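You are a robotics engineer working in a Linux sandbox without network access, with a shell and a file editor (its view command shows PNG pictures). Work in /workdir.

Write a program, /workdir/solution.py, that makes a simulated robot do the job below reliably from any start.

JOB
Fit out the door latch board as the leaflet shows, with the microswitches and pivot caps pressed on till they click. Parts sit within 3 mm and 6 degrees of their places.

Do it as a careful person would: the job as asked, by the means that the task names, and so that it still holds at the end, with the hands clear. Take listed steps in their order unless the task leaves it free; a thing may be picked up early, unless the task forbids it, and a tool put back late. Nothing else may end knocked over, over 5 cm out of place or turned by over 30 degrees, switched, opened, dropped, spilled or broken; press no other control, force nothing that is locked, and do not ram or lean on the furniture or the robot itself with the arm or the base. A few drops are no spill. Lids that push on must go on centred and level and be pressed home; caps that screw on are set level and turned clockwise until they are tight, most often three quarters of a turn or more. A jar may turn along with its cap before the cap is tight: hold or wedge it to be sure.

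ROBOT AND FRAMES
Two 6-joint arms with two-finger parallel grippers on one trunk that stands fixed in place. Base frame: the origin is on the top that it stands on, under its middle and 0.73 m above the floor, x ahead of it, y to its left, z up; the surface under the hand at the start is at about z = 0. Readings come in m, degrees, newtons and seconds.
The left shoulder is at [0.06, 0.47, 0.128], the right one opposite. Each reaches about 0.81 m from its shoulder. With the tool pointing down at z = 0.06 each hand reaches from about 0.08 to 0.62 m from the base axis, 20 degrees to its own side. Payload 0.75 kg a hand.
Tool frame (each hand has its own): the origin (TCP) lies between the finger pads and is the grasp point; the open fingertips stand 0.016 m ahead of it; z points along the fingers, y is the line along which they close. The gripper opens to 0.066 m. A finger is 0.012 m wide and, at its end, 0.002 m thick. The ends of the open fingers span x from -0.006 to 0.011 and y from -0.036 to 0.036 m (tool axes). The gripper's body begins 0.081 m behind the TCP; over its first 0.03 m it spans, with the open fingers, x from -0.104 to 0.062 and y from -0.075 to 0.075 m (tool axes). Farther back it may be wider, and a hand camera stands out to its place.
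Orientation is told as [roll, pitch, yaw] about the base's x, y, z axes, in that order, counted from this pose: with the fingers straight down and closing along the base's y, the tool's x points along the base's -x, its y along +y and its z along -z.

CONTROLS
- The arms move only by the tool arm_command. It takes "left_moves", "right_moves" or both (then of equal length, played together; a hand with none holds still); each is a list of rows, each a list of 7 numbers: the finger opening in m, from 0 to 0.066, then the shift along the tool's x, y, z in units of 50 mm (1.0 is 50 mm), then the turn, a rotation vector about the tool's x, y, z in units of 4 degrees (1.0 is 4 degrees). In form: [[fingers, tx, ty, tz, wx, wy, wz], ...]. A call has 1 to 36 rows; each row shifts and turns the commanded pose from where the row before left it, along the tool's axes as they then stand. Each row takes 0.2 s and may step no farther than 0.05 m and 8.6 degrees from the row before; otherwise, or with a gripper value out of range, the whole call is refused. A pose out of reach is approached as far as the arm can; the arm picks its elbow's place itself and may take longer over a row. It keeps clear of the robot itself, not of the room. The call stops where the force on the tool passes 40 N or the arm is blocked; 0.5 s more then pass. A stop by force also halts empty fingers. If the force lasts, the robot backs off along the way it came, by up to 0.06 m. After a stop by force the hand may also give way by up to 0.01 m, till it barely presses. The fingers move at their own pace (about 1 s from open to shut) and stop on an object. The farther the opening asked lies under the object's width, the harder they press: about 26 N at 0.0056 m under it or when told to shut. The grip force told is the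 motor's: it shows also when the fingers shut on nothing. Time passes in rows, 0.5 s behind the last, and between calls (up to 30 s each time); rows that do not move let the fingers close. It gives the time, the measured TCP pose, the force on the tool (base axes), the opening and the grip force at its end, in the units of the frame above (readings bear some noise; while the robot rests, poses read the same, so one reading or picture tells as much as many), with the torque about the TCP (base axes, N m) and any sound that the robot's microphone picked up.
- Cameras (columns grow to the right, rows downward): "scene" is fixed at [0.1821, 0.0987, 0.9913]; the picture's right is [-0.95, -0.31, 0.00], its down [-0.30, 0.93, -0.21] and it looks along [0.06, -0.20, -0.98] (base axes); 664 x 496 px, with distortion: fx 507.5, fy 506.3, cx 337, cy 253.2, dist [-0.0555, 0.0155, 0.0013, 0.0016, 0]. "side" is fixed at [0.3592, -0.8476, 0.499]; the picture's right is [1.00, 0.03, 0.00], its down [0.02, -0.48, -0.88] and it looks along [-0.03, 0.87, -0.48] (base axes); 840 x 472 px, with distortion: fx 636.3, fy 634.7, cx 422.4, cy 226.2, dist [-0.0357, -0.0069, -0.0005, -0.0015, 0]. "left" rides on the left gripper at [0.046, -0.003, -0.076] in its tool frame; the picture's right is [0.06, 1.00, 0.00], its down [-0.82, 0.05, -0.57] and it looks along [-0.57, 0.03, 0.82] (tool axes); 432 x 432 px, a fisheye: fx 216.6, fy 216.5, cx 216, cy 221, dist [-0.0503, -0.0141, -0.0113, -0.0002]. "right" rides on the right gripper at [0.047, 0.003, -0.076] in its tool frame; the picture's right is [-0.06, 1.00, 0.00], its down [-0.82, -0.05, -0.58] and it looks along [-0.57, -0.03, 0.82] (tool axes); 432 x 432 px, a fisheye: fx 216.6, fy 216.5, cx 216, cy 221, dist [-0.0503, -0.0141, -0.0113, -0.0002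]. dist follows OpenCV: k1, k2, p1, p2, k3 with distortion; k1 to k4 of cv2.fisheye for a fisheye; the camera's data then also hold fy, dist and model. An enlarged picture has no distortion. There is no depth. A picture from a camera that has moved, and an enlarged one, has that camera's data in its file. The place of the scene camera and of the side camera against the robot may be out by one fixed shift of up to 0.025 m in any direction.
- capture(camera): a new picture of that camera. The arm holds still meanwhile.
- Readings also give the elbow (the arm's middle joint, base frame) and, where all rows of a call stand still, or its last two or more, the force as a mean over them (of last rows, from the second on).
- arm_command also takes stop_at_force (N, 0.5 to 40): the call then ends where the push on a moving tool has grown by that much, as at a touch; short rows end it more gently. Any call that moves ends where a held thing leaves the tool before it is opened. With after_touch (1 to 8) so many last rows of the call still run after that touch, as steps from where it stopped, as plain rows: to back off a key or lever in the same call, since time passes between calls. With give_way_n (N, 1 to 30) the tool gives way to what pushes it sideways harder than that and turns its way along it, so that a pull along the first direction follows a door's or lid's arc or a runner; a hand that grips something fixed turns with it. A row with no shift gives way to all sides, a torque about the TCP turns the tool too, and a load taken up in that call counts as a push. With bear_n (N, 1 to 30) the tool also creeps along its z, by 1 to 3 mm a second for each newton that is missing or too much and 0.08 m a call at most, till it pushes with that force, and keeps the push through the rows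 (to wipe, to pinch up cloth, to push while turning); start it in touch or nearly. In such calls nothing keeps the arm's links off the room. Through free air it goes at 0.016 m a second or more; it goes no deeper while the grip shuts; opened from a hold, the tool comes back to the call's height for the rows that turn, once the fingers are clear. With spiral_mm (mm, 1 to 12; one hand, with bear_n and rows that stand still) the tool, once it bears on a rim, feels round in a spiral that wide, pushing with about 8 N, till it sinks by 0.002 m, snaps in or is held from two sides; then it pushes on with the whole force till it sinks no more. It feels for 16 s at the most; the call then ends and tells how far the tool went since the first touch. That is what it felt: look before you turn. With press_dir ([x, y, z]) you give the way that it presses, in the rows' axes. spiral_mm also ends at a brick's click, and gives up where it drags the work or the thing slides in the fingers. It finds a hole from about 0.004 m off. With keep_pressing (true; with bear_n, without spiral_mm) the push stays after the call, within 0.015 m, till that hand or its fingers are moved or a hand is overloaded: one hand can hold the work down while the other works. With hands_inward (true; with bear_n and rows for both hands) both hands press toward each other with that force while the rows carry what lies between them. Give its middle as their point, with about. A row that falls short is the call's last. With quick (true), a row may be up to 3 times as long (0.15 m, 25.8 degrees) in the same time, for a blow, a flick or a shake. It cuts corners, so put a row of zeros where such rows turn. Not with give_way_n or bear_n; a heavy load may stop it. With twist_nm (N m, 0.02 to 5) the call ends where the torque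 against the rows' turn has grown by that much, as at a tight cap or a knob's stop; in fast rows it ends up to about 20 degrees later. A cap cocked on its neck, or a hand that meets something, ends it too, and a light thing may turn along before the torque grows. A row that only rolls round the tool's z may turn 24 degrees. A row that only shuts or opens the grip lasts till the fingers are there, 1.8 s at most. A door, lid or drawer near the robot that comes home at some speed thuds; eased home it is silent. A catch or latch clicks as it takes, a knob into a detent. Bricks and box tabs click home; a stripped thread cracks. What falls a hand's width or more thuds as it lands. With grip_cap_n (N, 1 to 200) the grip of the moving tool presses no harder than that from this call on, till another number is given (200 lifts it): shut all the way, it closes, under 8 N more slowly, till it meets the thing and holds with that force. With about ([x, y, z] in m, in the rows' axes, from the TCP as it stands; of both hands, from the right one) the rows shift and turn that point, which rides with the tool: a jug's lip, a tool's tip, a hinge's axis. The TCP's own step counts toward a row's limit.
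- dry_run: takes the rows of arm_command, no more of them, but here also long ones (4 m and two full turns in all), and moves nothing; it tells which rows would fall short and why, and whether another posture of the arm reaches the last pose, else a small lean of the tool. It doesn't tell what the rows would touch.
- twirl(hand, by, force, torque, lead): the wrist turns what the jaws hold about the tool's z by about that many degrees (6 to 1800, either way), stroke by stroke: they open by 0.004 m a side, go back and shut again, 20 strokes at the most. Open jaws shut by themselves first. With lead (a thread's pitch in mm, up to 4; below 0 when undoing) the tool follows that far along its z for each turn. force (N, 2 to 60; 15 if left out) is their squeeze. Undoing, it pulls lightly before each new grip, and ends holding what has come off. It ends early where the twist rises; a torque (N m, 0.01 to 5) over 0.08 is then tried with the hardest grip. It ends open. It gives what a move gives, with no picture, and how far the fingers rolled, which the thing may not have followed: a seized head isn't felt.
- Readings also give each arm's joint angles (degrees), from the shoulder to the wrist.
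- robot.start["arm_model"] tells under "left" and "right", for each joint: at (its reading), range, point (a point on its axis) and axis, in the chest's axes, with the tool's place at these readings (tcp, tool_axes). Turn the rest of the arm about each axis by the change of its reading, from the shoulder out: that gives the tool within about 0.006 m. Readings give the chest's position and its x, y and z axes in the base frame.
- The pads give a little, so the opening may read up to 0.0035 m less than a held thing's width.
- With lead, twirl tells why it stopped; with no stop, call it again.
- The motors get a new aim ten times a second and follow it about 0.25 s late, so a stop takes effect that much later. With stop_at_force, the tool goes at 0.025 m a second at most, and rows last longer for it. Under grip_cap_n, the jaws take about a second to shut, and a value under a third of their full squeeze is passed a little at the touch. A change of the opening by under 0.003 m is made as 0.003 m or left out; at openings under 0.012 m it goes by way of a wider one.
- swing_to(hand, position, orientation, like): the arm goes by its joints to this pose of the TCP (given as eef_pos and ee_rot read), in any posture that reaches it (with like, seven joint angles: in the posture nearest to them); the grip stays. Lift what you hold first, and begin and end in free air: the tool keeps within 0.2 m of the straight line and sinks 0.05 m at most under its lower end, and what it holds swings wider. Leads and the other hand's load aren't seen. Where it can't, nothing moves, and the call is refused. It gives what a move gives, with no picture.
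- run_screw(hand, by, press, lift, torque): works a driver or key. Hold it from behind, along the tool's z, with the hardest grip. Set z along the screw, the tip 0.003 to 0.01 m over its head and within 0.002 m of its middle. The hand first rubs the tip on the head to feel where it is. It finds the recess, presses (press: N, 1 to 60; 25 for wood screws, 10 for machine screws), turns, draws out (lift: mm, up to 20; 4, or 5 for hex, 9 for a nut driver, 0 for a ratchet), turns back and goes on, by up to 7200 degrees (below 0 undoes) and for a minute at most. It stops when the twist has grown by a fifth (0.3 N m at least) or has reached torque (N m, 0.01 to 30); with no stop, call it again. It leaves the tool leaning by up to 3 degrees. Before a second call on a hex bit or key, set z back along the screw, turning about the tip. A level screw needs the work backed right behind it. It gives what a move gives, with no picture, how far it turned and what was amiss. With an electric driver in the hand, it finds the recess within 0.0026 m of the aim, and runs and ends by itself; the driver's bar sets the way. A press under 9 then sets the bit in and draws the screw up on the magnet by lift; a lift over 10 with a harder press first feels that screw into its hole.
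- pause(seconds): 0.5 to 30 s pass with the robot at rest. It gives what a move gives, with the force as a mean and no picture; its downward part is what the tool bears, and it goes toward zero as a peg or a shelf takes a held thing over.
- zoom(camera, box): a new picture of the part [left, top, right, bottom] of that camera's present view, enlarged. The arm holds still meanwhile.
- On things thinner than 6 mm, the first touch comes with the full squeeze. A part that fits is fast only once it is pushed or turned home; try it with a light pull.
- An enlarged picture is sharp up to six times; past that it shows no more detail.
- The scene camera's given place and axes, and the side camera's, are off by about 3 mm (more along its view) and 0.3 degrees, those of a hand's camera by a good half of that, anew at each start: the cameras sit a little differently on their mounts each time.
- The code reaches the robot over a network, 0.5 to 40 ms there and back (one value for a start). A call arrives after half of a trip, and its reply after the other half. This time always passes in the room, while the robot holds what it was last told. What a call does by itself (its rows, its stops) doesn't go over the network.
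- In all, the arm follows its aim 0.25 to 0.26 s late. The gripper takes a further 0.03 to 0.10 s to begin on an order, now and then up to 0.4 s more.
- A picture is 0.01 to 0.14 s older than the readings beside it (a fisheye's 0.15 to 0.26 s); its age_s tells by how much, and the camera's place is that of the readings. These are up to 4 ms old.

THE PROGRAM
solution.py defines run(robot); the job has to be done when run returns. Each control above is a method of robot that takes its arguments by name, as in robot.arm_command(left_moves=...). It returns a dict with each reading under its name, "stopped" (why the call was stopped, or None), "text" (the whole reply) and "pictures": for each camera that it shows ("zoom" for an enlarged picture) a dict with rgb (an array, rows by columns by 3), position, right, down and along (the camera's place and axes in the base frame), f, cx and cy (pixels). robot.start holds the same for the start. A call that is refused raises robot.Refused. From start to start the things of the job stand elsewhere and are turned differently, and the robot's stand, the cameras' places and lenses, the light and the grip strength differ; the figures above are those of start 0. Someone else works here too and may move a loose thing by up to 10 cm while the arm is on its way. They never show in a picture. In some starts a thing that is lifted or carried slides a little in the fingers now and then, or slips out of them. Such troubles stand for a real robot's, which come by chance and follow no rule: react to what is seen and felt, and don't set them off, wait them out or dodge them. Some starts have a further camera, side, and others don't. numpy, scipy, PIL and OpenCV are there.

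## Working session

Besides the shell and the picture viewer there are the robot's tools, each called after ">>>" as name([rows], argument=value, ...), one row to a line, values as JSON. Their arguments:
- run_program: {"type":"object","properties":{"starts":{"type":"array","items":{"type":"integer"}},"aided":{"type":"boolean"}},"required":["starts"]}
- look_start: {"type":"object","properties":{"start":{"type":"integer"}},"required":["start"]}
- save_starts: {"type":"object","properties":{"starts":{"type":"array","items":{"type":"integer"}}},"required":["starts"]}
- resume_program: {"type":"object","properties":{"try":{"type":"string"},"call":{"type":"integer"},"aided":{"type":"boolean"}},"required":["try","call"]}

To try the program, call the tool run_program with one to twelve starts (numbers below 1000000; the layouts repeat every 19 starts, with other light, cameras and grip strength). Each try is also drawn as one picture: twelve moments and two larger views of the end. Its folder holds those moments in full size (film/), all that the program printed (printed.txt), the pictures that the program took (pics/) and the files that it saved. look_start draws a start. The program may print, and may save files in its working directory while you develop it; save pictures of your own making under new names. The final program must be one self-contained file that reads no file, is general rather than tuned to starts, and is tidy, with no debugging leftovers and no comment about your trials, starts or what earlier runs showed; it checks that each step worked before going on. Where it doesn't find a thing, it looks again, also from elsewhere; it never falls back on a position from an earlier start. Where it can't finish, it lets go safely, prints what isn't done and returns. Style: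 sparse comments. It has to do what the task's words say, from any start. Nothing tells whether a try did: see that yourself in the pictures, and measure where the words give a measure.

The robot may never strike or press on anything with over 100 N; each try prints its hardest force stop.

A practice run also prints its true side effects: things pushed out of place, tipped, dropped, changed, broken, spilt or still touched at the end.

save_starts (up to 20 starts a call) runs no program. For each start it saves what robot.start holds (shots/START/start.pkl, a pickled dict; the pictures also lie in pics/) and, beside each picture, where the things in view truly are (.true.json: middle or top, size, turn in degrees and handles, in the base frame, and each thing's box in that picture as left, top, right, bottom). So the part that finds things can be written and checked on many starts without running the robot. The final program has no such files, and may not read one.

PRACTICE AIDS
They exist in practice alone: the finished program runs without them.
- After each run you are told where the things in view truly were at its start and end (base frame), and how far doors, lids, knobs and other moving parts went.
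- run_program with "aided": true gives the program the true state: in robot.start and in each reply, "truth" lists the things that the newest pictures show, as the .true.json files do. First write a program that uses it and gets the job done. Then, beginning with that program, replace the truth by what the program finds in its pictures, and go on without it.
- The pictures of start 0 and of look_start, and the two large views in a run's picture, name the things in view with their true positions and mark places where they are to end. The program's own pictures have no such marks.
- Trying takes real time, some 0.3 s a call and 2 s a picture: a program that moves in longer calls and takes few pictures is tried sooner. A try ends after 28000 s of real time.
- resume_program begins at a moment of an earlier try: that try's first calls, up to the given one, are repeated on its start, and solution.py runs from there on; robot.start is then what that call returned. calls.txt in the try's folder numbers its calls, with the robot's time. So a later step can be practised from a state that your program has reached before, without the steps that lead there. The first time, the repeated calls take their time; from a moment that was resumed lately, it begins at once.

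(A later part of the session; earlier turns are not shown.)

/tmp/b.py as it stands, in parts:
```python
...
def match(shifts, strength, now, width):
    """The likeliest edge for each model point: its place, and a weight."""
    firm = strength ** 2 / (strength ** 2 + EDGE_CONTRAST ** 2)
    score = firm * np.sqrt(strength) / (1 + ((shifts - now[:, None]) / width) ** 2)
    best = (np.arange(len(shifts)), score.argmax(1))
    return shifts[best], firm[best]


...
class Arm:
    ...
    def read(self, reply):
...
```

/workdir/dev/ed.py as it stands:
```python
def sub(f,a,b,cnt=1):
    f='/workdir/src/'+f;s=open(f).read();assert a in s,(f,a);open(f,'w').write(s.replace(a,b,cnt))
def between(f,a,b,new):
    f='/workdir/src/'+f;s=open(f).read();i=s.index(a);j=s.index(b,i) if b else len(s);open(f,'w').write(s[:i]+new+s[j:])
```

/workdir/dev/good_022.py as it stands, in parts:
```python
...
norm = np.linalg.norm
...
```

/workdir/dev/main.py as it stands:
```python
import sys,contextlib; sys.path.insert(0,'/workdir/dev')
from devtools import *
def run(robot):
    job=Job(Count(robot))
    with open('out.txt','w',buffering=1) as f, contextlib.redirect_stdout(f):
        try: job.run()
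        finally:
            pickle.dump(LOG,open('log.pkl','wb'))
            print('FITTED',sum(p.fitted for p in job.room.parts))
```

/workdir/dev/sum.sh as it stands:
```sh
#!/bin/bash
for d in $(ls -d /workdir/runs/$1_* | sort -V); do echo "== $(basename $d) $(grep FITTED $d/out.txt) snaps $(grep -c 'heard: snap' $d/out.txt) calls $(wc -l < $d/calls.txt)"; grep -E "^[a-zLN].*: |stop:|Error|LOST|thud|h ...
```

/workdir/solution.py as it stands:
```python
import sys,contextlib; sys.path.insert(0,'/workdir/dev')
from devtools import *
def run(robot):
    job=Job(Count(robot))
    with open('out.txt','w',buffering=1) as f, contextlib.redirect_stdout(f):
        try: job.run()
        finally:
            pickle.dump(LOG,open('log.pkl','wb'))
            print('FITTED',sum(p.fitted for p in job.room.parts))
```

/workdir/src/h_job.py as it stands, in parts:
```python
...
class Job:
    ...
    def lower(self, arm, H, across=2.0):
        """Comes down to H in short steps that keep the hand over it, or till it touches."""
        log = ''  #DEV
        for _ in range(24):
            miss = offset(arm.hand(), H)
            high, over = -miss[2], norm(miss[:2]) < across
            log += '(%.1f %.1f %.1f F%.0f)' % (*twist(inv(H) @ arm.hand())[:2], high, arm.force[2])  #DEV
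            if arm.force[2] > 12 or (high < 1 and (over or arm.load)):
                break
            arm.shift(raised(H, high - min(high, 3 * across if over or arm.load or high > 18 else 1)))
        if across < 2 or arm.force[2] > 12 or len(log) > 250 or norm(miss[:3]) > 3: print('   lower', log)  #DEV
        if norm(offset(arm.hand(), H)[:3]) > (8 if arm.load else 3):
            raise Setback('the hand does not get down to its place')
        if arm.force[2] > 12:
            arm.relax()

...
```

>>> run_program(starts=[2001,2002,2003,2004,2005,2006,2007,2008,2009,2010,2011,2012])

```text
start 2001: the program ran to its end; ended at 515 s after 473 calls; force stops 0; side effects: none; picture: runs/022_start2001/film.png
truly, at the start (base frame, m): orange latch lever middle [0.173, -0.041, 0.007], turned 157.0 degrees; yellow latch lever middle [0.448, -0.123, 0.007], turned 97.0 degrees; grey microswitch middle [0.245, 0.131, 0.006], turned 11.0 degrees; red microswitch middle [0.436, -0.22, 0.006], turned 163.0 degrees; blue microswitch middle [0.24, 0.058, 0.006], turned -168.0 degrees; pivot cap middle [0.39, -0.254, 0.006], turned 31.0 degrees; pivot cap middle [0.422, -0.341, 0.006], turned 86.0 degrees; fan wheel middle [0.374, 0.331, 0.024], turned -90.0 degrees; terminal cover middle [0.259, 0.34, 0.007], turned -90.0 degrees; orange thrust collar middle [0.259, 0.395, 0.004], turned -90.0 degrees; leaflet middle [0.645, -0.045, 0.133], turned -89.0 degrees
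truly, at the end (base frame, m): orange latch lever middle [0.352, 0.033, 0.023], turned -91.0 degrees; yellow latch lever middle [0.351, -0.089, 0.023], turned -90.0 degrees; grey microswitch middle [0.378, 0.043, 0.025], turned -90.0 degrees; red microswitch middle [0.36, -0.043, 0.025], turned -90.0 degrees; blue microswitch middle [0.379, -0.119, 0.025], turned -90.0 degrees; pivot cap middle [0.345, -0.082, 0.037], turned -63.0 degrees; pivot cap middle [0.345, 0.01, 0.037], turned -4.0 degrees; blue spacer middle [0.259, 0.44, 0.01], turned -90.0 degrees; blue spacer middle [0.259, 0.485, 0.01], turned -90.0 degrees; orange thrust collar middle [0.259, 0.395, 0.004], turned -90.0 degrees; terminal cover middle [0.259, 0.34, 0.007], turned -90.0 degrees; gold bearing strap middle [0.324, 0.46, 0.006], turned -95.0 degrees; fan wheel middle [0.374, 0.331, 0.024], turned -90.0 degrees; thumb nut middle [0.389, 0.43, 0.01], turned -90.0 degrees; thumb nut middle [0.389, 0.485, 0.01], turned -90.0 degrees; fan bracket middle [0.354, 0.61, 0.049], turned -90.0 degrees
The latch board is fitted out.

start 2002: the program ran to its end; ended at 672 s after 598 calls; force stops 0; side effects: none; picture: runs/022_start2002/film.png
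truly, at the start (base frame, m): orange latch lever middle [0.288, -0.336, 0.007], turned -127.0 degrees; yellow latch lever middle [0.387, 0.183, 0.007], turned -109.0 degrees; grey microswitch middle [0.119, -0.111, 0.006], turned -114.0 degrees; red microswitch middle [0.36, -0.26, 0.006], turned 28.0 degrees; blue microswitch middle [0.218, 0.132, 0.006], turned 44.0 degrees; pivot cap middle [0.17, -0.153, 0.006], turned 70.0 degrees; pivot cap middle [0.193, -0.001, 0.006], turned 136.0 degrees; leaflet middle [0.581, 0.007, 0.133], turned -84.0 degrees; diode carton middle [0.589, -0.39, 0.025], turned -99.0 degrees; fan wheel middle [0.324, 0.331, 0.024], turned -90.0 degrees; terminal cover middle [0.209, 0.34, 0.007], turned -90.0 degrees; coupler carton middle [0.579, -0.52, 0.03], turned -87.0 degrees; fuse carton middle [0.589, 0.29, 0.018], turned -84.0 degrees; foot carton middle [0.689, -0.38, 0.025], turned -86.0 degrees; orange thrust collar middle [0.209, 0.395, 0.004], turned -90.0 degrees; thumb nut middle [0.339, 0.43, 0.01], turned -90.0 degrees
truly, at the end (base frame, m): orange latch lever middle [0.302, 0.033, 0.023], turned -90.0 degrees; yellow latch lever middle [0.302, -0.089, 0.023], turned -90.0 degrees; grey microswitch middle [0.328, 0.043, 0.025], turned -90.0 degrees; red microswitch middle [0.31, -0.043, 0.025], turned -90.0 degrees; blue microswitch middle [0.328, -0.119, 0.025], turned -90.0 degrees; pivot cap middle [0.295, -0.082, 0.037], turned -23.0 degrees; pivot cap middle [0.295, 0.01, 0.037], turned 46.0 degrees; blue spacer middle [0.209, 0.44, 0.01], turned -90.0 degrees; orange thrust collar middle [0.209, 0.395, 0.004], turned -90.0 degrees; blue spacer middle [0.209, 0.485, 0.01], turned -90.0 degrees; terminal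 cover middle [0.209, 0.34, 0.007], turned -90.0 degrees; gold bearing strap middle [0.274, 0.46, 0.006], turned -95.0 degrees; fan wheel middle [0.324, 0.331, 0.024], turned -90.0 degrees; thumb nut middle [0.339, 0.43, 0.01], turned -90.0 degrees; thumb nut middle [0.339, 0.485, 0.01], turned -90.0 degrees; fan bracket middle [0.304, 0.61, 0.049], turned -90.0 degrees
grey microswitch: it is not where it was
The latch board is fitted out.

start 2003: the program ran to its end; ended at 580 s after 541 calls; force stops 0; side effects: none; picture: runs/022_start2003/film.png
truly, at the start (base frame, m): orange latch lever middle [0.285, -0.257, 0.007], turned -98.0 degrees; yellow latch lever middle [0.207, -0.092, 0.007], turned -99.0 degrees; grey microswitch middle [0.401, 0.144, 0.006], turned -66.0 degrees; red microswitch middle [0.482, -0.034, 0.006], turned 19.0 degrees; blue microswitch middle [0.414, 0.213, 0.006], turned -165.0 degrees; pivot cap middle [0.451, -0.12, 0.006], turned 70.0 degrees; pivot cap middle [0.237, -0.169, 0.006], turned -43.0 degrees; fan wheel middle [0.374, 0.331, 0.024], turned -90.0 degrees; leaflet middle [0.658, -0.105, 0.133], turned -90.0 degrees; terminal cover middle [0.259, 0.34, 0.007], turned -90.0 degrees; diode carton middle [0.639, -0.39, 0.025], turned -99.0 degrees; orange thrust collar middle [0.259, 0.395, 0.004], turned -90.0 degrees; thumb nut middle [0.389, 0.43, 0.01], turned -90.0 degrees; fuse carton middle [0.639, 0.29, 0.018], turned -84.0 degrees; blue spacer middle [0.259, 0.44, 0.01], turned -90.0 degrees; gold bearing strap middle [0.324, 0.46, 0.006], turned -95.0 degrees
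truly, at the end (base frame, m): orange latch lever middle [0.351, 0.033, 0.023], turned -89.0 degrees; yellow latch lever middle [0.352, -0.09, 0.023], turned -90.0 degrees; grey microswitch middle [0.378, 0.043, 0.025], turned -90.0 degrees; red microswitch middle [0.36, -0.044, 0.025], turned -90.0 degrees; blue microswitch middle [0.378, -0.119, 0.025], turned -90.0 degrees; pivot cap middle [0.345, 0.01, 0.037], turned -14.0 degrees; pivot cap middle [0.345, -0.082, 0.037], turned -125.0 degrees; blue spacer middle [0.259, 0.44, 0.01], turned -90.0 degrees; blue spacer middle [0.259, 0.485, 0.01], turned -90.0 degrees; orange thrust collar middle [0.259, 0.395, 0.004], turned -90.0 degrees; terminal cover middle [0.259, 0.34, 0.007], turned -90.0 degrees; gold bearing strap middle [0.324, 0.46, 0.006], turned -95.0 degrees; fan wheel middle [0.374, 0.331, 0.024], turned -90.0 degrees; thumb nut middle [0.389, 0.43, 0.01], turned -90.0 degrees; thumb nut middle [0.389, 0.485, 0.01], turned -90.0 degrees; fan bracket middle [0.354, 0.61, 0.049], turned -90.0 degrees
The latch board is fitted out.

start 2004: the program ran to its end; ended at 773 s after 681 calls; force stops 0; side effects: none; picture: runs/022_start2004/film.png
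truly, at the start (base frame, m): orange latch lever middle [0.395, -0.188, 0.007], turned 95.0 degrees; yellow latch lever middle [0.194, 0.147, 0.007], turned -157.0 degrees; grey microswitch middle [0.451, -0.02, 0.006], turned 89.0 degrees; red microswitch middle [0.486, -0.166, 0.006], turned 66.0 degrees; blue microswitch middle [0.386, 0.291, 0.006], turned 158.0 degrees; pivot cap middle [0.285, 0.094, 0.006], turned 46.0 degrees; pivot cap middle [0.309, -0.136, 0.006], turned 120.0 degrees; leaflet middle [0.644, 0.097, 0.133], turned -92.0 degrees; fan wheel middle [0.374, 0.431, 0.024], turned -90.0 degrees; terminal cover middle [0.259, 0.44, 0.007], turned -90.0 degrees; diode carton middle [0.639, -0.29, 0.025], turned -99.0 degrees; orange thrust collar middle [0.259, 0.495, 0.004], turned -90.0 degrees; fuse carton middle [0.639, 0.39, 0.018], turned -84.0 degrees
truly, at the end (base frame, m): orange latch lever middle [0.352, 0.133, 0.023], turned -90.0 degrees; yellow latch lever middle [0.351, 0.01, 0.023], turned -90.0 degrees; grey microswitch middle [0.379, 0.143, 0.025], turned -90.0 degrees; red microswitch middle [0.36, 0.057, 0.025], turned -90.0 degrees; blue microswitch middle [0.379, -0.019, 0.025], turned -90.0 degrees; pivot cap middle [0.345, 0.11, 0.037], turned -48.0 degrees; pivot cap middle [0.345, 0.018, 0.037], turned 25.0 degrees; terminal cover middle [0.259, 0.44, 0.007], turned -90.0 degrees; orange thrust collar middle [0.259, 0.495, 0.004], turned -90.0 degrees; fan wheel middle [0.374, 0.431, 0.024], turned -90.0 degrees; gold bearing strap middle [0.324, 0.56, 0.006], turned -95.0 degrees; thumb nut middle [0.389, 0.53, 0.01], turned -90.0 degrees; new mica cover middle [0.389, -0.685, 0.006], turned -86.0 degrees; fan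 bracket middle [0.354, 0.71, 0.049], turned -90.0 degrees
red microswitch: the hand does not get down to its place
red microswitch: the hand does not get down to its place
The latch board is fitted out.

start 2005: the program ran to its end; ended at 597 s after 558 calls; force stops 0; side effects: none; picture: runs/022_start2005/film.png
truly, at the start (base frame, m): orange latch lever middle [0.205, -0.209, 0.007], turned -66.0 degrees; yellow latch lever middle [0.234, -0.09, 0.007], turned -129.0 degrees; grey microswitch middle [0.105, 0.087, 0.006], turned -135.0 degrees; red microswitch middle [0.22, 0.054, 0.006], turned 41.0 degrees; blue microswitch middle [0.396, 0.093, 0.006], turned -32.0 degrees; pivot cap middle [0.421, -0.381, 0.006], turned -20.0 degrees; pivot cap middle [0.35, -0.32, 0.006], turned -84.0 degrees; diode carton middle [0.589, -0.44, 0.025], turned -99.0 degrees; leaflet middle [0.556, -0.066, 0.133], turned -93.0 degrees; fan wheel middle [0.324, 0.281, 0.024], turned -90.0 degrees; terminal cover middle [0.209, 0.29, 0.007], turned -90.0 degrees; coupler carton middle [0.579, -0.57, 0.03], turned -87.0 degrees; foot carton middle [0.689, -0.43, 0.025], turned -86.0 degrees; orange thrust collar middle [0.209, 0.345, 0.004], turned -90.0 degrees; grommet carton middle [0.679, -0.55, 0.02], turned -100.0 degrees; thumb nut middle [0.339, 0.38, 0.01], turned -90.0 degrees
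truly, at the end (base frame, m): orange latch lever middle [0.302, -0.017, 0.023], turned -90.0 degrees; yellow latch lever middle [0.301, -0.139, 0.023], turned -90.0 degrees; grey microswitch middle [0.329, -0.007, 0.025], turned -90.0 degrees; red microswitch middle [0.31, -0.093, 0.025], turned -90.0 degrees; blue microswitch middle [0.329, -0.169, 0.025], turned -90.0 degrees; pivot cap middle [0.295, -0.04, 0.037], turned -110.0 degrees; pivot cap middle [0.295, -0.132, 0.037], turned -177.0 degrees; blue spacer middle [0.209, 0.39, 0.01], turned -90.0 degrees; blue spacer middle [0.209, 0.435, 0.01], turned -90.0 degrees; orange thrust collar middle [0.209, 0.345, 0.004], turned -90.0 degrees; gold bearing strap middle [0.274, 0.41, 0.006], turned -95.0 degrees; terminal cover middle [0.209, 0.29, 0.007], turned -90.0 degrees; thumb nut middle [0.339, 0.435, 0.01], turned -90.0 degrees; thumb nut middle [0.339, 0.38, 0.01], turned -90.0 degrees; fan wheel middle [0.324, 0.281, 0.024], turned -90.0 degrees; fan bracket middle [0.304, 0.56, 0.049], turned -90.0 degrees
red microswitch: the hand does not get down to its place
The latch board is fitted out.

start 2006: the program ran to its end; ended at 617 s after 553 calls; force stops 0; side effects: none; picture: runs/022_start2006/film.png
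truly, at the start (base frame, m): orange latch lever middle [0.15, -0.157, 0.007], turned 63.0 degrees; yellow latch lever middle [0.432, 0.044, 0.007], turned -26.0 degrees; grey microswitch middle [0.36, 0.223, 0.006], turned 72.0 degrees; red microswitch middle [0.138, 0.156, 0.006], turned 156.0 degrees; blue microswitch middle [0.155, -0.048, 0.006], turned -150.0 degrees; pivot cap middle [0.411, -0.107, 0.006], turned -111.0 degrees; pivot cap middle [0.352, -0.273, 0.006], turned -140.0 degrees; leaflet middle [0.586, 0.057, 0.133], turned -90.0 degrees; fan wheel middle [0.324, 0.381, 0.024], turned -90.0 degrees; diode carton middle [0.589, -0.34, 0.025], turned -99.0 degrees; terminal cover middle [0.209, 0.39, 0.007], turned -90.0 degrees; fuse carton middle [0.589, 0.34, 0.018], turned -84.0 degrees; coupler carton middle [0.579, -0.47, 0.03], turned -87.0 degrees; foot carton middle [0.689, -0.33, 0.025], turned -86.0 degrees; orange thrust collar middle [0.209, 0.445, 0.004], turned -90.0 degrees; thumb nut middle [0.339, 0.48, 0.01], turned -90.0 degrees
truly, at the end (base frame, m): orange latch lever middle [0.301, 0.084, 0.023], turned -90.0 degrees; yellow latch lever middle [0.301, -0.039, 0.023], turned -89.0 degrees; grey microswitch middle [0.328, 0.093, 0.025], turned -90.0 degrees; red microswitch middle [0.31, 0.007, 0.025], turned -90.0 degrees; blue microswitch middle [0.329, -0.069, 0.025], turned -90.0 degrees; pivot cap middle [0.295, 0.06, 0.037], turned 167.0 degrees; pivot cap middle [0.295, -0.032, 0.037], turned 131.0 degrees; blue spacer middle [0.209, 0.49, 0.01], turned -90.0 degrees; orange thrust collar middle [0.209, 0.445, 0.004], turned -90.0 degrees; terminal cover middle [0.209, 0.39, 0.007], turned -90.0 degrees; blue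 spacer middle [0.209, 0.535, 0.01], turned -90.0 degrees; gold bearing strap middle [0.274, 0.51, 0.006], turned -95.0 degrees; fan wheel middle [0.324, 0.381, 0.024], turned -90.0 degrees; thumb nut middle [0.339, 0.48, 0.01], turned -90.0 degrees; thumb nut middle [0.339, 0.535, 0.01], turned -90.0 degrees; fan bracket middle [0.304, 0.66, 0.049], turned -90.0 degrees
The latch board is fitted out.

start 2007: the program ran to its end; ended at 612 s after 572 calls; force stops 0; side effects: none; picture: runs/022_start2007/film.png
truly, at the start (base frame, m): orange latch lever middle [0.141, -0.077, 0.007], turned -157.0 degrees; yellow latch lever middle [0.444, 0.067, 0.007], turned 59.0 degrees; grey microswitch middle [0.152, 0.263, 0.006], turned -98.0 degrees; red microswitch middle [0.38, 0.001, 0.006], turned 3.0 degrees; blue microswitch middle [0.42, -0.063, 0.006], turned 36.0 degrees; pivot cap middle [0.206, 0.087, 0.006], turned 99.0 degrees; pivot cap middle [0.47, -0.157, 0.006], turned 165.0 degrees; fan wheel middle [0.324, 0.381, 0.024], turned -90.0 degrees; leaflet middle [0.61, 0.024, 0.133], turned -91.0 degrees; terminal cover middle [0.209, 0.39, 0.007], turned -90.0 degrees; diode carton middle [0.589, -0.34, 0.025], turned -99.0 degrees; orange thrust collar middle [0.209, 0.445, 0.004], turned -90.0 degrees; fuse carton middle [0.589, 0.34, 0.018], turned -84.0 degrees; thumb nut middle [0.339, 0.48, 0.01], turned -90.0 degrees; blue spacer middle [0.209, 0.49, 0.01], turned -90.0 degrees; gold bearing strap middle [0.274, 0.51, 0.006], turned -95.0 degrees
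truly, at the end (base frame, m): orange latch lever middle [0.301, 0.083, 0.023], turned -90.0 degrees; yellow latch lever middle [0.301, -0.04, 0.023], turned -90.0 degrees; grey microswitch middle [0.328, 0.093, 0.025], turned -90.0 degrees; red microswitch middle [0.31, 0.007, 0.025], turned -90.0 degrees; blue microswitch middle [0.329, -0.069, 0.025], turned -90.0 degrees; pivot cap middle [0.295, 0.06, 0.037], turned 24.0 degrees; pivot cap middle [0.295, -0.032, 0.037], turned 73.0 degrees; terminal cover middle [0.209, 0.39, 0.007], turned -90.0 degrees; orange thrust collar middle [0.209, 0.445, 0.004], turned -90.0 degrees; fan wheel middle [0.324, 0.381, 0.024], turned -90.0 degrees; blue spacer middle [0.209, 0.49, 0.01], turned -90.0 degrees; gold bearing strap middle [0.274, 0.51, 0.006], turned -95.0 degrees; blue spacer middle [0.209, 0.535, 0.01], turned -90.0 degrees; thumb nut middle [0.339, 0.48, 0.01], turned -90.0 degrees; fan bracket middle [0.304, 0.66, 0.049], turned -90.0 degrees; new mica cover middle [0.339, -0.735, 0.006], turned -86.0 degrees
orange latch lever: it is not where it was
orange latch lever: the hand does not get down to its place
The latch board is fitted out.

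start 2008: the program ran to its end; ended at 559 s after 528 calls; force stops 0; side effects: none; picture: runs/022_start2008/film.png
truly, at the start (base frame, m): orange latch lever middle [0.294, -0.226, 0.007], turned -53.0 degrees; yellow latch lever middle [0.198, 0.004, 0.007], turned -118.0 degrees; grey microswitch middle [0.174, 0.245, 0.006], turned 85.0 degrees; red microswitch middle [0.36, -0.337, 0.006], turned -83.0 degrees; blue microswitch middle [0.356, 0.154, 0.006], turned 69.0 degrees; pivot cap middle [0.416, -0.226, 0.006], turned -113.0 degrees; pivot cap middle [0.27, -0.023, 0.006], turned -112.0 degrees; fan wheel middle [0.374, 0.331, 0.024], turned -90.0 degrees; terminal cover middle [0.259, 0.34, 0.007], turned -90.0 degrees; orange thrust collar middle [0.259, 0.395, 0.004], turned -90.0 degrees; thumb nut middle [0.389, 0.43, 0.01], turned -90.0 degrees; blue spacer middle [0.259, 0.44, 0.01], turned -90.0 degrees; leaflet middle [0.656, -0.047, 0.133], turned -88.0 degrees; gold bearing strap middle [0.324, 0.46, 0.006], turned -95.0 degrees; thumb nut middle [0.389, 0.485, 0.01], turned -90.0 degrees; blue spacer middle [0.259, 0.485, 0.01], turned -90.0 degrees
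truly, at the end (base frame, m): orange latch lever middle [0.351, 0.033, 0.023], turned -91.0 degrees; yellow latch lever middle [0.351, -0.09, 0.023], turned -90.0 degrees; grey microswitch middle [0.378, 0.043, 0.025], turned -90.0 degrees; red microswitch middle [0.36, -0.043, 0.025], turned -90.0 degrees; blue microswitch middle [0.379, -0.119, 0.025], turned -90.0 degrees; pivot cap middle [0.345, -0.082, 0.037], turned 150.0 degrees; pivot cap middle [0.345, 0.01, 0.037], turned 163.0 degrees; blue spacer middle [0.259, 0.44, 0.01], turned -90.0 degrees; orange thrust collar middle [0.259, 0.395, 0.004], turned -90.0 degrees; blue spacer middle [0.259, 0.485, 0.01], turned -90.0 degrees; terminal cover middle [0.259, 0.34, 0.007], turned -90.0 degrees; gold bearing strap middle [0.324, 0.46, 0.006], turned -95.0 degrees; fan wheel middle [0.374, 0.331, 0.024], turned -90.0 degrees; thumb nut middle [0.389, 0.43, 0.01], turned -90.0 degrees; thumb nut middle [0.389, 0.485, 0.01], turned -90.0 degrees; fan bracket middle [0.354, 0.61, 0.049], turned -90.0 degrees
The latch board is fitted out.

start 2009: the program ran to its end; ended at 679 s after 633 calls; force stops 0; side effects: none; picture: runs/022_start2009/film.png
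truly, at the start (base frame, m): orange latch lever middle [0.294, -0.206, 0.007], turned 117.0 degrees; yellow latch lever middle [0.485, -0.046, 0.007], turned -71.0 degrees; grey microswitch middle [0.237, 0.172, 0.006], turned -102.0 degrees; red microswitch middle [0.448, 0.076, 0.006], turned -47.0 degrees; blue microswitch middle [0.219, 0.0, 0.006], turned -105.0 degrees; pivot cap middle [0.356, -0.219, 0.006], turned -15.0 degrees; pivot cap middle [0.418, -0.178, 0.006], turned 143.0 degrees; leaflet middle [0.651, 0.019, 0.133], turned -85.0 degrees; fan wheel middle [0.374, 0.381, 0.024], turned -90.0 degrees; terminal cover middle [0.259, 0.39, 0.007], turned -90.0 degrees; orange thrust collar middle [0.259, 0.445, 0.004], turned -90.0 degrees; diode carton middle [0.639, -0.34, 0.025], turned -99.0 degrees; fuse carton middle [0.639, 0.34, 0.018], turned -84.0 degrees
truly, at the end (base frame, m): orange latch lever middle [0.351, 0.083, 0.023], turned -90.0 degrees; yellow latch lever middle [0.351, -0.039, 0.023], turned -90.0 degrees; grey microswitch middle [0.378, 0.093, 0.025], turned -90.0 degrees; red microswitch middle [0.36, 0.007, 0.025], turned -90.0 degrees; blue microswitch middle [0.379, -0.069, 0.025], turned -90.0 degrees; pivot cap middle [0.345, -0.032, 0.037], turned -102.0 degrees; pivot cap middle [0.345, 0.06, 0.037], turned 64.0 degrees; blue spacer middle [0.259, 0.49, 0.01], turned -90.0 degrees; orange thrust collar middle [0.259, 0.445, 0.004], turned -90.0 degrees; terminal cover middle [0.259, 0.39, 0.007], turned -90.0 degrees; blue spacer middle [0.259, 0.535, 0.01], turned -90.0 degrees; gold bearing strap middle [0.324, 0.51, 0.006], turned -95.0 degrees; fan wheel middle [0.374, 0.381, 0.024], turned -90.0 degrees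; thumb nut middle [0.389, 0.48, 0.01], turned -90.0 degrees; thumb nut middle [0.389, 0.535, 0.01], turned -90.0 degrees; fan bracket middle [0.354, 0.66, 0.049], turned -90.0 degrees
red microswitch: the hand does not get down to its place
The latch board is fitted out.

start 2010: the program ran to its end; ended at 608 s after 574 calls; force stops 0; side effects: none; picture: runs/022_start2010/film.png
truly, at the start (base frame, m): orange latch lever middle [0.258, -0.278, 0.007], turned 157.0 degrees; yellow latch lever middle [0.231, -0.039, 0.007], turned -133.0 degrees; grey microswitch middle [0.467, 0.036, 0.006], turned 35.0 degrees; red microswitch middle [0.196, -0.122, 0.006], turned -101.0 degrees; blue microswitch middle [0.438, 0.115, 0.006], turned -114.0 degrees; pivot cap middle [0.293, -0.046, 0.006], turned -10.0 degrees; pivot cap middle [0.329, -0.232, 0.006], turned -93.0 degrees; leaflet middle [0.629, -0.059, 0.133], turned -83.0 degrees; fan wheel middle [0.374, 0.331, 0.024], turned -90.0 degrees; terminal cover middle [0.259, 0.34, 0.007], turned -90.0 degrees; orange thrust collar middle [0.259, 0.395, 0.004], turned -90.0 degrees; fuse carton middle [0.639, 0.29, 0.018], turned -84.0 degrees; thumb nut middle [0.389, 0.43, 0.01], turned -90.0 degrees
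truly, at the end (base frame, m): orange latch lever middle [0.351, 0.033, 0.023], turned -90.0 degrees; yellow latch lever middle [0.351, -0.09, 0.023], turned -90.0 degrees; grey microswitch middle [0.378, 0.043, 0.025], turned -90.0 degrees; red microswitch middle [0.36, -0.043, 0.025], turned -90.0 degrees; blue microswitch middle [0.379, -0.119, 0.025], turned -90.0 degrees; pivot cap middle [0.345, -0.082, 0.037], turned -105.0 degrees; pivot cap middle [0.345, 0.01, 0.037], turned -179.0 degrees; blue spacer middle [0.259, 0.44, 0.01], turned -90.0 degrees; blue spacer middle [0.259, 0.485, 0.01], turned -90.0 degrees; orange thrust collar middle [0.259, 0.395, 0.004], turned -90.0 degrees; terminal cover middle [0.259, 0.34, 0.007], turned -90.0 degrees; gold bearing strap middle [0.324, 0.46, 0.006], turned -95.0 degrees; fan wheel middle [0.374, 0.331, 0.024], turned -90.0 degrees; thumb nut middle [0.389, 0.43, 0.01], turned -90.0 degrees; thumb nut middle [0.389, 0.485, 0.01], turned -90.0 degrees; fan bracket middle [0.354, 0.61, 0.049], turned -90.0 degrees
The latch board is fitted out.

start 2011: the program ran to its end; ended at 635 s after 582 calls; force stops 0; side effects: none; picture: runs/022_start2011/film.png
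truly, at the start (base frame, m): orange latch lever middle [0.109, -0.326, 0.007], turned 110.0 degrees; yellow latch lever middle [0.262, 0.136, 0.007], turned 89.0 degrees; grey microswitch middle [0.214, -0.026, 0.006], turned 13.0 degrees; red microswitch middle [0.451, -0.404, 0.006], turned 100.0 degrees; blue microswitch middle [0.378, 0.144, 0.006], turned 126.0 degrees; pivot cap middle [0.222, -0.068, 0.006], turned 166.0 degrees; pivot cap middle [0.319, -0.374, 0.006], turned -142.0 degrees; fan wheel middle [0.374, 0.281, 0.024], turned -90.0 degrees; leaflet middle [0.592, -0.126, 0.133], turned -76.0 degrees; terminal cover middle [0.259, 0.29, 0.007], turned -90.0 degrees; orange thrust collar middle [0.259, 0.345, 0.004], turned -90.0 degrees; diode carton middle [0.639, -0.44, 0.025], turned -99.0 degrees; blue spacer middle [0.259, 0.39, 0.01], turned -90.0 degrees; thumb nut middle [0.389, 0.38, 0.01], turned -90.0 degrees
truly, at the end (base frame, m): orange latch lever middle [0.352, -0.017, 0.023], turned -90.0 degrees; yellow latch lever middle [0.352, -0.139, 0.023], turned -90.0 degrees; grey microswitch middle [0.379, -0.007, 0.025], turned -90.0 degrees; red microswitch middle [0.36, -0.093, 0.025], turned -90.0 degrees; blue microswitch middle [0.379, -0.169, 0.025], turned -90.0 degrees; pivot cap middle [0.345, -0.132, 0.037], turned 79.0 degrees; pivot cap middle [0.345, -0.04, 0.037], turned 132.0 degrees; blue spacer middle [0.259, 0.435, 0.01], turned -90.0 degrees; blue spacer middle [0.259, 0.39, 0.01], turned -90.0 degrees; orange thrust collar middle [0.259, 0.345, 0.004], turned -90.0 degrees; gold bearing strap middle [0.324, 0.41, 0.006], turned -95.0 degrees; terminal cover middle [0.259, 0.29, 0.007], turned -90.0 degrees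; thumb nut middle [0.389, 0.435, 0.01], turned -90.0 degrees; thumb nut middle [0.389, 0.38, 0.01], turned -90.0 degrees; fan bracket middle [0.354, 0.56, 0.049], turned -90.0 degrees; fan wheel middle [0.374, 0.281, 0.024], turned -90.0 degrees
grey microswitch: the hand does not get down to its place
The latch board is fitted out.

start 2012: the program ran to its end; ended at 693 s after 620 calls; force stops 0; side effects: none; picture: runs/022_start2012/film.png
truly, at the start (base frame, m): orange latch lever middle [0.296, -0.268, 0.007], turned -66.0 degrees; yellow latch lever middle [0.279, 0.137, 0.007], turned -137.0 degrees; grey microswitch middle [0.258, 0.037, 0.006], turned -10.0 degrees; red microswitch middle [0.47, 0.016, 0.006], turned 30.0 degrees; blue microswitch middle [0.17, 0.118, 0.006], turned 140.0 degrees; pivot cap middle [0.488, -0.226, 0.006], turned -16.0 degrees; pivot cap middle [0.173, -0.058, 0.006], turned -1.0 degrees; fan wheel middle [0.374, 0.331, 0.024], turned -90.0 degrees; terminal cover middle [0.259, 0.34, 0.007], turned -90.0 degrees; leaflet middle [0.656, 0.0, 0.133], turned -87.0 degrees; orange thrust collar middle [0.259, 0.395, 0.004], turned -90.0 degrees; thumb nut middle [0.389, 0.43, 0.01], turned -90.0 degrees; fuse carton middle [0.639, 0.29, 0.018], turned -84.0 degrees; blue spacer middle [0.259, 0.44, 0.01], turned -90.0 degrees; gold bearing strap middle [0.324, 0.46, 0.006], turned -95.0 degrees; thumb nut middle [0.389, 0.485, 0.01], turned -90.0 degrees
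truly, at the end (base frame, m): orange latch lever middle [0.351, 0.033, 0.023], turned -90.0 degrees; yellow latch lever middle [0.351, -0.089, 0.023], turned -90.0 degrees; grey microswitch middle [0.378, 0.043, 0.025], turned -90.0 degrees; red microswitch middle [0.36, -0.043, 0.025], turned -90.0 degrees; blue microswitch middle [0.379, -0.119, 0.025], turned -90.0 degrees; pivot cap middle [0.345, 0.01, 0.037], turned -103.0 degrees; pivot cap middle [0.345, -0.082, 0.037], turned -83.0 degrees; blue spacer middle [0.259, 0.44, 0.01], turned -90.0 degrees; blue spacer middle [0.259, 0.485, 0.01], turned -90.0 degrees; orange thrust collar middle [0.259, 0.395, 0.004], turned -90.0 degrees; terminal cover middle [0.259, 0.34, 0.007], turned -90.0 degrees; gold bearing strap middle [0.324, 0.46, 0.006], turned -95.0 degrees; thumb nut middle [0.389, 0.43, 0.01], turned -90.0 degrees; fan wheel middle [0.374, 0.331, 0.024], turned -90.0 degrees; thumb nut middle [0.389, 0.485, 0.01], turned -90.0 degrees; fan bracket middle [0.354, 0.61, 0.049], turned -90.0 degrees
yellow latch lever: the hand does not get down to its place
The latch board is fitted out.
```

```bash
cd /workdir && cp solution.py dev/good_022.py && cd dev && python - <<'EOF'
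from ed import *
sub('h_job.py',"if across < 2 or arm.force[2] > 12: print","if across < 2 or arm.force[2] > 12 or len(log) > 250 or norm(miss[:3]) > 3: print")
EOF
cd .. && cp dev/main.py solution.py
```

```text
(no output)
```

>>> run_program(starts=[2004,2005,2009,2011,2012], aided=true)

```text
start 2004: the program ran to its end; ended at 641 s after 570 calls; force stops 0; side effects: none; picture: runs/023_start2004/film.png
truly, at the start (base frame, m): orange latch lever middle [0.395, -0.188, 0.007], turned 95.0 degrees; yellow latch lever middle [0.194, 0.147, 0.007], turned -157.0 degrees; grey microswitch middle [0.451, -0.02, 0.006], turned 89.0 degrees; red microswitch middle [0.486, -0.166, 0.006], turned 66.0 degrees; blue microswitch middle [0.386, 0.291, 0.006], turned 158.0 degrees; pivot cap middle [0.285, 0.094, 0.006], turned 46.0 degrees; pivot cap middle [0.309, -0.136, 0.006], turned 120.0 degrees; leaflet middle [0.644, 0.097, 0.133], turned -92.0 degrees; fan wheel middle [0.374, 0.431, 0.024], turned -90.0 degrees; terminal cover middle [0.259, 0.44, 0.007], turned -90.0 degrees; diode carton middle [0.639, -0.29, 0.025], turned -99.0 degrees; orange thrust collar middle [0.259, 0.495, 0.004], turned -90.0 degrees; fuse carton middle [0.639, 0.39, 0.018], turned -84.0 degrees
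truly, at the end (base frame, m): orange latch lever middle [0.351, 0.133, 0.023], turned -90.0 degrees; yellow latch lever middle [0.351, 0.011, 0.023], turned -90.0 degrees; grey microswitch middle [0.378, 0.143, 0.025], turned -90.0 degrees; red microswitch middle [0.36, 0.057, 0.025], turned -90.0 degrees; blue microswitch middle [0.379, -0.019, 0.025], turned -90.0 degrees; pivot cap middle [0.345, 0.11, 0.037], turned -44.0 degrees; pivot cap middle [0.345, 0.018, 0.037], turned 25.0 degrees; terminal cover middle [0.259, 0.44, 0.007], turned -90.0 degrees; orange thrust collar middle [0.259, 0.495, 0.004], turned -90.0 degrees; fan wheel middle [0.374, 0.431, 0.024], turned -90.0 degrees; gold bearing strap middle [0.324, 0.56, 0.006], turned -95.0 degrees; thumb nut middle [0.389, 0.53, 0.01], turned -90.0 degrees; new mica cover middle [0.389, -0.685, 0.006], turned -86.0 degrees; fan bracket middle [0.354, 0.71, 0.049], turned -90.0 degrees

start 2005: the program ran to its end; ended at 532 s after 506 calls; force stops 0; side effects: none; picture: runs/023_start2005/film.png
truly, at the start (base frame, m): orange latch lever middle [0.205, -0.209, 0.007], turned -66.0 degrees; yellow latch lever middle [0.234, -0.09, 0.007], turned -129.0 degrees; grey microswitch middle [0.105, 0.087, 0.006], turned -135.0 degrees; red microswitch middle [0.22, 0.054, 0.006], turned 41.0 degrees; blue microswitch middle [0.396, 0.093, 0.006], turned -32.0 degrees; pivot cap middle [0.421, -0.381, 0.006], turned -20.0 degrees; pivot cap middle [0.35, -0.32, 0.006], turned -84.0 degrees; diode carton middle [0.589, -0.44, 0.025], turned -99.0 degrees; leaflet middle [0.556, -0.066, 0.133], turned -93.0 degrees; fan wheel middle [0.324, 0.281, 0.024], turned -90.0 degrees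; terminal cover middle [0.209, 0.29, 0.007], turned -90.0 degrees; coupler carton middle [0.579, -0.57, 0.03], turned -87.0 degrees; foot carton middle [0.689, -0.43, 0.025], turned -86.0 degrees; orange thrust collar middle [0.209, 0.345, 0.004], turned -90.0 degrees; grommet carton middle [0.679, -0.55, 0.02], turned -100.0 degrees; thumb nut middle [0.339, 0.38, 0.01], turned -90.0 degrees
truly, at the end (base frame, m): orange latch lever middle [0.301, -0.017, 0.023], turned -90.0 degrees; yellow latch lever middle [0.301, -0.14, 0.023], turned -90.0 degrees; grey microswitch middle [0.329, -0.007, 0.025], turned -90.0 degrees; red microswitch middle [0.31, -0.093, 0.025], turned -90.0 degrees; blue microswitch middle [0.329, -0.169, 0.025], turned -90.0 degrees; pivot cap middle [0.295, -0.04, 0.037], turned -110.0 degrees; pivot cap middle [0.295, -0.132, 0.037], turned -176.0 degrees; blue spacer middle [0.209, 0.39, 0.01], turned -90.0 degrees; blue spacer middle [0.209, 0.435, 0.01], turned -90.0 degrees; orange thrust collar middle [0.209, 0.345, 0.004], turned -90.0 degrees; gold bearing strap middle [0.274, 0.41, 0.006], turned -95.0 degrees; terminal cover middle [0.209, 0.29, 0.007], turned -90.0 degrees; thumb nut middle [0.339, 0.435, 0.01], turned -90.0 degrees; thumb nut middle [0.339, 0.38, 0.01], turned -90.0 degrees; fan wheel middle [0.324, 0.281, 0.024], turned -90.0 degrees; fan bracket middle [0.304, 0.56, 0.049], turned -90.0 degrees

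start 2009: the program ran to its end; ended at 663 s after 615 calls; force stops 0; side effects: none; picture: runs/023_start2009/film.png
truly, at the start (base frame, m): orange latch lever middle [0.294, -0.206, 0.007], turned 117.0 degrees; yellow latch lever middle [0.485, -0.046, 0.007], turned -71.0 degrees; grey microswitch middle [0.237, 0.172, 0.006], turned -102.0 degrees; red microswitch middle [0.448, 0.076, 0.006], turned -47.0 degrees; blue microswitch middle [0.219, 0.0, 0.006], turned -105.0 degrees; pivot cap middle [0.356, -0.219, 0.006], turned -15.0 degrees; pivot cap middle [0.418, -0.178, 0.006], turned 143.0 degrees; leaflet middle [0.651, 0.019, 0.133], turned -85.0 degrees; fan wheel middle [0.374, 0.381, 0.024], turned -90.0 degrees; terminal cover middle [0.259, 0.39, 0.007], turned -90.0 degrees; orange thrust collar middle [0.259, 0.445, 0.004], turned -90.0 degrees; diode carton middle [0.639, -0.34, 0.025], turned -99.0 degrees; fuse carton middle [0.639, 0.34, 0.018], turned -84.0 degrees
truly, at the end (base frame, m): orange latch lever middle [0.352, 0.083, 0.023], turned -90.0 degrees; yellow latch lever middle [0.351, -0.039, 0.023], turned -90.0 degrees; grey microswitch middle [0.378, 0.093, 0.025], turned -90.0 degrees; red microswitch middle [0.36, 0.007, 0.025], turned -90.0 degrees; blue microswitch middle [0.379, -0.069, 0.025], turned -90.0 degrees; pivot cap middle [0.345, -0.032, 0.037], turned -109.0 degrees; pivot cap middle [0.345, 0.06, 0.037], turned 59.0 degrees; orange thrust collar middle [0.259, 0.445, 0.004], turned -90.0 degrees; blue spacer middle [0.259, 0.49, 0.01], turned -90.0 degrees; terminal cover middle [0.259, 0.39, 0.007], turned -90.0 degrees; blue spacer middle [0.259, 0.535, 0.01], turned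 -90.0 degrees; gold bearing strap middle [0.324, 0.51, 0.006], turned -95.0 degrees; fan wheel middle [0.374, 0.381, 0.024], turned -90.0 degrees; thumb nut middle [0.389, 0.48, 0.01], turned -90.0 degrees; thumb nut middle [0.389, 0.535, 0.01], turned -90.0 degrees; fan bracket middle [0.354, 0.66, 0.049], turned -90.0 degrees

start 2011: the program ran to its end; ended at 604 s after 558 calls; force stops 0; side effects: none; picture: runs/023_start2011/film.png
truly, at the start (base frame, m): orange latch lever middle [0.109, -0.326, 0.007], turned 110.0 degrees; yellow latch lever middle [0.262, 0.136, 0.007], turned 89.0 degrees; grey microswitch middle [0.214, -0.026, 0.006], turned 13.0 degrees; red microswitch middle [0.451, -0.404, 0.006], turned 100.0 degrees; blue microswitch middle [0.378, 0.144, 0.006], turned 126.0 degrees; pivot cap middle [0.222, -0.068, 0.006], turned 166.0 degrees; pivot cap middle [0.319, -0.374, 0.006], turned -142.0 degrees; fan wheel middle [0.374, 0.281, 0.024], turned -90.0 degrees; leaflet middle [0.592, -0.126, 0.133], turned -76.0 degrees; terminal cover middle [0.259, 0.29, 0.007], turned -90.0 degrees; orange thrust collar middle [0.259, 0.345, 0.004], turned -90.0 degrees; diode carton middle [0.639, -0.44, 0.025], turned -99.0 degrees; blue spacer middle [0.259, 0.39, 0.01], turned -90.0 degrees; thumb nut middle [0.389, 0.38, 0.01], turned -90.0 degrees
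truly, at the end (base frame, m): orange latch lever middle [0.351, -0.017, 0.023], turned -90.0 degrees; yellow latch lever middle [0.351, -0.14, 0.023], turned -90.0 degrees; grey microswitch middle [0.379, -0.007, 0.025], turned -90.0 degrees; red microswitch middle [0.36, -0.093, 0.025], turned -90.0 degrees; blue microswitch middle [0.379, -0.169, 0.025], turned -90.0 degrees; pivot cap middle [0.345, -0.132, 0.037], turned 79.0 degrees; pivot cap middle [0.345, -0.04, 0.037], turned 128.0 degrees; blue spacer middle [0.259, 0.435, 0.01], turned -90.0 degrees; blue spacer middle [0.259, 0.39, 0.01], turned -90.0 degrees; orange thrust collar middle [0.259, 0.345, 0.004], turned -90.0 degrees; gold bearing strap middle [0.324, 0.41, 0.006], turned -95.0 degrees; terminal cover middle [0.259, 0.29, 0.007], turned -90.0 degrees; thumb nut middle [0.389, 0.435, 0.01], turned -90.0 degrees; thumb nut middle [0.389, 0.38, 0.01], turned -90.0 degrees; fan bracket middle [0.354, 0.56, 0.049], turned -90.0 degrees; fan wheel middle [0.374, 0.281, 0.024], turned -90.0 degrees

start 2012: the program ran to its end; ended at 737 s after 648 calls; force stops 0; side effects: none; picture: runs/023_start2012/film.png
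truly, at the start (base frame, m): orange latch lever middle [0.296, -0.268, 0.007], turned -66.0 degrees; yellow latch lever middle [0.279, 0.137, 0.007], turned -137.0 degrees; grey microswitch middle [0.258, 0.037, 0.006], turned -10.0 degrees; red microswitch middle [0.47, 0.016, 0.006], turned 30.0 degrees; blue microswitch middle [0.17, 0.118, 0.006], turned 140.0 degrees; pivot cap middle [0.488, -0.226, 0.006], turned -16.0 degrees; pivot cap middle [0.173, -0.058, 0.006], turned -1.0 degrees; fan wheel middle [0.374, 0.331, 0.024], turned -90.0 degrees; terminal cover middle [0.259, 0.34, 0.007], turned -90.0 degrees; leaflet middle [0.656, 0.0, 0.133], turned -87.0 degrees; orange thrust collar middle [0.259, 0.395, 0.004], turned -90.0 degrees; thumb nut middle [0.389, 0.43, 0.01], turned -90.0 degrees; fuse carton middle [0.639, 0.29, 0.018], turned -84.0 degrees; blue spacer middle [0.259, 0.44, 0.01], turned -90.0 degrees; gold bearing strap middle [0.324, 0.46, 0.006], turned -95.0 degrees; thumb nut middle [0.389, 0.485, 0.01], turned -90.0 degrees
truly, at the end (base frame, m): orange latch lever middle [0.351, 0.033, 0.023], turned -90.0 degrees; yellow latch lever middle [0.352, -0.089, 0.023], turned -90.0 degrees; grey microswitch middle [0.378, 0.043, 0.025], turned -90.0 degrees; red microswitch middle [0.36, -0.043, 0.025], turned -90.0 degrees; blue microswitch middle [0.379, -0.119, 0.025], turned -90.0 degrees; pivot cap middle [0.345, 0.01, 0.037], turned -99.0 degrees; pivot cap middle [0.345, -0.082, 0.037], turned -94.0 degrees; blue spacer middle [0.259, 0.44, 0.01], turned -90.0 degrees; blue spacer middle [0.259, 0.485, 0.01], turned -90.0 degrees; orange thrust collar middle [0.259, 0.395, 0.004], turned -90.0 degrees; terminal cover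 middle [0.259, 0.34, 0.007], turned -90.0 degrees; gold bearing strap middle [0.324, 0.46, 0.006], turned -95.0 degrees; thumb nut middle [0.389, 0.43, 0.01], turned -90.0 degrees; fan wheel middle [0.374, 0.331, 0.024], turned -90.0 degrees; thumb nut middle [0.389, 0.485, 0.01], turned -90.0 degrees; fan bracket middle [0.354, 0.61, 0.049], turned -90.0 degrees
```

```bash
cd /workdir && dev/sum.sh 023; grep -h -B5 "does not get down" runs/023_*/out.txt | cut -c1-600
```

```text
== 023_start2004 FITTED 7 snaps 5 calls 570
== 023_start2005 FITTED 7 snaps 5 calls 506
== 023_start2009 FITTED 7 snaps 5 calls 615
      1 orange latch lever: the hand does not get down to its place
== 023_start2011 FITTED 7 snaps 5 calls 558
== 023_start2012 FITTED 7 snaps 5 calls 648
      1 red microswitch: it is not where it was
      1 red microswitch: the hand does not get down to its place
   lower (2.7 -2.3 27.1 F2)(-0.6 -1.3 20.5 F3)(-0.8 -1.1 13.8 F2)(-1.4 -0.7 8.3 F1)(0.1 0.9 3.1 F3)(0.0 0.5 1.8 F10)(0.1 0.5 1.7 F7)(0.3 0.5 1.7 F9)(0.4 0.3 1.7 F12)
orange latch lever [175.  22. 119.] left direct 0.0 lean 0 aside 0 room 116
   lying 0.85 [ 4.9 -3.8 -0.4 -0.  -0.   0.6]
   lying 0.86 [ 0.1 -0.   0.3 -0.  -0.   0.1]
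   lower (-0.2 -0.4 19.4 F2)(-0.0 -0.2 14.4 F2)(0.6 0.2 9.0 F1)(-0.2 0.5 2.4 F2)(-1.8 0.3 -3.1 F1)
orange latch lever: the hand does not get down to its place
--
   lower (1.6 -0.7 30.7 F1)(0.3 -1.9 27.9 F1)(-0.1 -0.1 22.7 F2)(-2.6 0.5 14.3 F0)(0.9 0.1 8.5 F2)(1.0 0.6 5.2 F2)(0.6 0.6 1.9 F4)(0.6 0.6 1.9 F7)(0.6 0.4 1.9 F11)(0.6 0.4 1.9 F12)(0.6 0.5 1.9 F15)
red microswitch [182.  -5. 117.] right direct 0.0 lean 0 aside 0 room 46
   lying 0.97 [0.  1.5 2.  0.  0.  0.2]
   lying 0.94 [-0.1  0.1 -0.   0.   0.  -0. ]
   lower (-1.1 1.7 18.4 F1)(1.3 -0.4 14.4 F2)(-0.1 -0.9 9.3 F2)(-1.1 -0.1 1.5 F0)(-2.0 -1.5 0.1 F2)(-0.8 -0.2 -3.1 F0)
red microswitch: the hand does not get down to its place
```

```bash
cd /workdir && cat > dev/slides.py <<'EOF'
import glob,re,os,sys
import numpy as np
n=0
for d in sorted(glob.glob('/workdir/runs/0[1-9]*')):
    k=int(os.path.basename(d)[:3])
    if k<int(sys.argv[1]): continue
    f=d+'/out.txt' if os.path.exists(d+'/out.txt') else d+'/printed.txt'
    t=open(f).read()
    if 'held' not in t: continue
    n+=1;name='';first=True;out=[]
    for l in t.splitlines():
        if re.match(r'[a-z].*\[',l): name=l.split()[0];first=True
        m=re.match(r'\s+held ([\d.]+) \[(.*)\] gap ([\d.]+)',l)
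        if m:
            v=np.array(m[2].split(),float)
            if name in('first','second'): v[5]=0
            if np.abs(v[:3]).max()>(2.2 if first else 1.2) or np.abs(v[3:]).max()>(6 if first else 3.5): out.append(f"{name}{'*' if first else ''} q{m[1]} {v.tolist()}")
            first=False
    if out: print(os.path.basename(d),' | '.join(out))
print(n,'runs')
EOF
python dev/slides.py 15
```

```text
016_start2 grey q0.77 [0.26, 0.05, -2.84, -0.13, -1.07, 0.19]
016_start3 orange q0.87 [-0.99, -0.18, 1.66, -1.63, 0.04, 0.29]
017_start0 grey q0.92 [-0.5, 0.0, -3.0, 0.2, 4.7, -0.2] | blue* q0.87 [-0.4, 0.0, -2.7, 0.3, -0.9, 0.0] | first q0.8 [0.0, -0.0, -1.9, -0.0, -0.0, 0.0]
017_start13 grey q0.88 [0.4, -0.1, -3.3, 0.1, -2.7, -0.2] | yellow q0.85 [-0.0, 0.0, -0.3, 0.1, -1.3, 4.9]
017_start2 grey q0.8 [0.2, 0.1, -3.3, 0.2, -1.0, 0.3] | blue q0.9 [0.0, -0.0, -1.4, 0.1, -0.6, -0.3] | yellow q0.3 [-0.2, 0.1, -0.4, 0.2, 0.6, 4.3] | yellow q0.8 [-0.0, 0.0, -0.8, 0.1, 0.6, -9.9]
017_start6 red q0.93 [0.5, -0.0, -3.3, 0.1, -2.9, -0.3] | orange q0.8 [0.3, 0.1, -0.7, 0.9, 2.6, -4.8] | second q0.82 [-0.0, -0.0, -1.8, 0.2, -0.4, 0.0]
017_start7 red q0.88 [0.2, 0.0, -2.0, 0.1, -1.5, -0.1]
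020_start1036 grey q0.78 [-0.3, -0.0, -2.3, 0.3, 3.2, 0.3] | red q0.86 [0.3, 0.0, -3.3, 0.9, -1.4, 0.3]
020_start15 blue q0.83 [-0.4, 0.0, -3.4, 0.2, 4.2, 0.3] | orange q0.9 [0.3, -0.0, -0.1, 0.1, -1.8, 3.8]
020_start16 red q0.88 [-0.2, 0.1, -1.9, 0.3, 2.3, 0.2]
020_start17 yellow q0.87 [-0.3, -0.1, -0.1, -0.3, 1.0, -7.3] | second q0.85 [-0.2, 0.0, -1.6, 0.1, -0.1, 0.0]
020_start6 yellow q0.83 [0.1, -0.0, -0.7, -0.2, 0.5, -5.2]
021_start10 grey* q0.82 [0.3, 0.1, 2.4, 0.7, -0.5, 0.0]
023_start2004 grey q0.88 [-0.2, 0.1, -1.5, 0.3, 2.7, 0.1] | blue q0.91 [-0.4, -0.0, -2.9, -0.1, 3.7, 0.2]
023_start2009 red q0.89 [0.3, 0.0, -2.7, 0.4, -1.4, -0.2] | yellow q0.64 [2.2, 0.3, -1.7, 2.0, -2.1, -0.1]
38 runs
```

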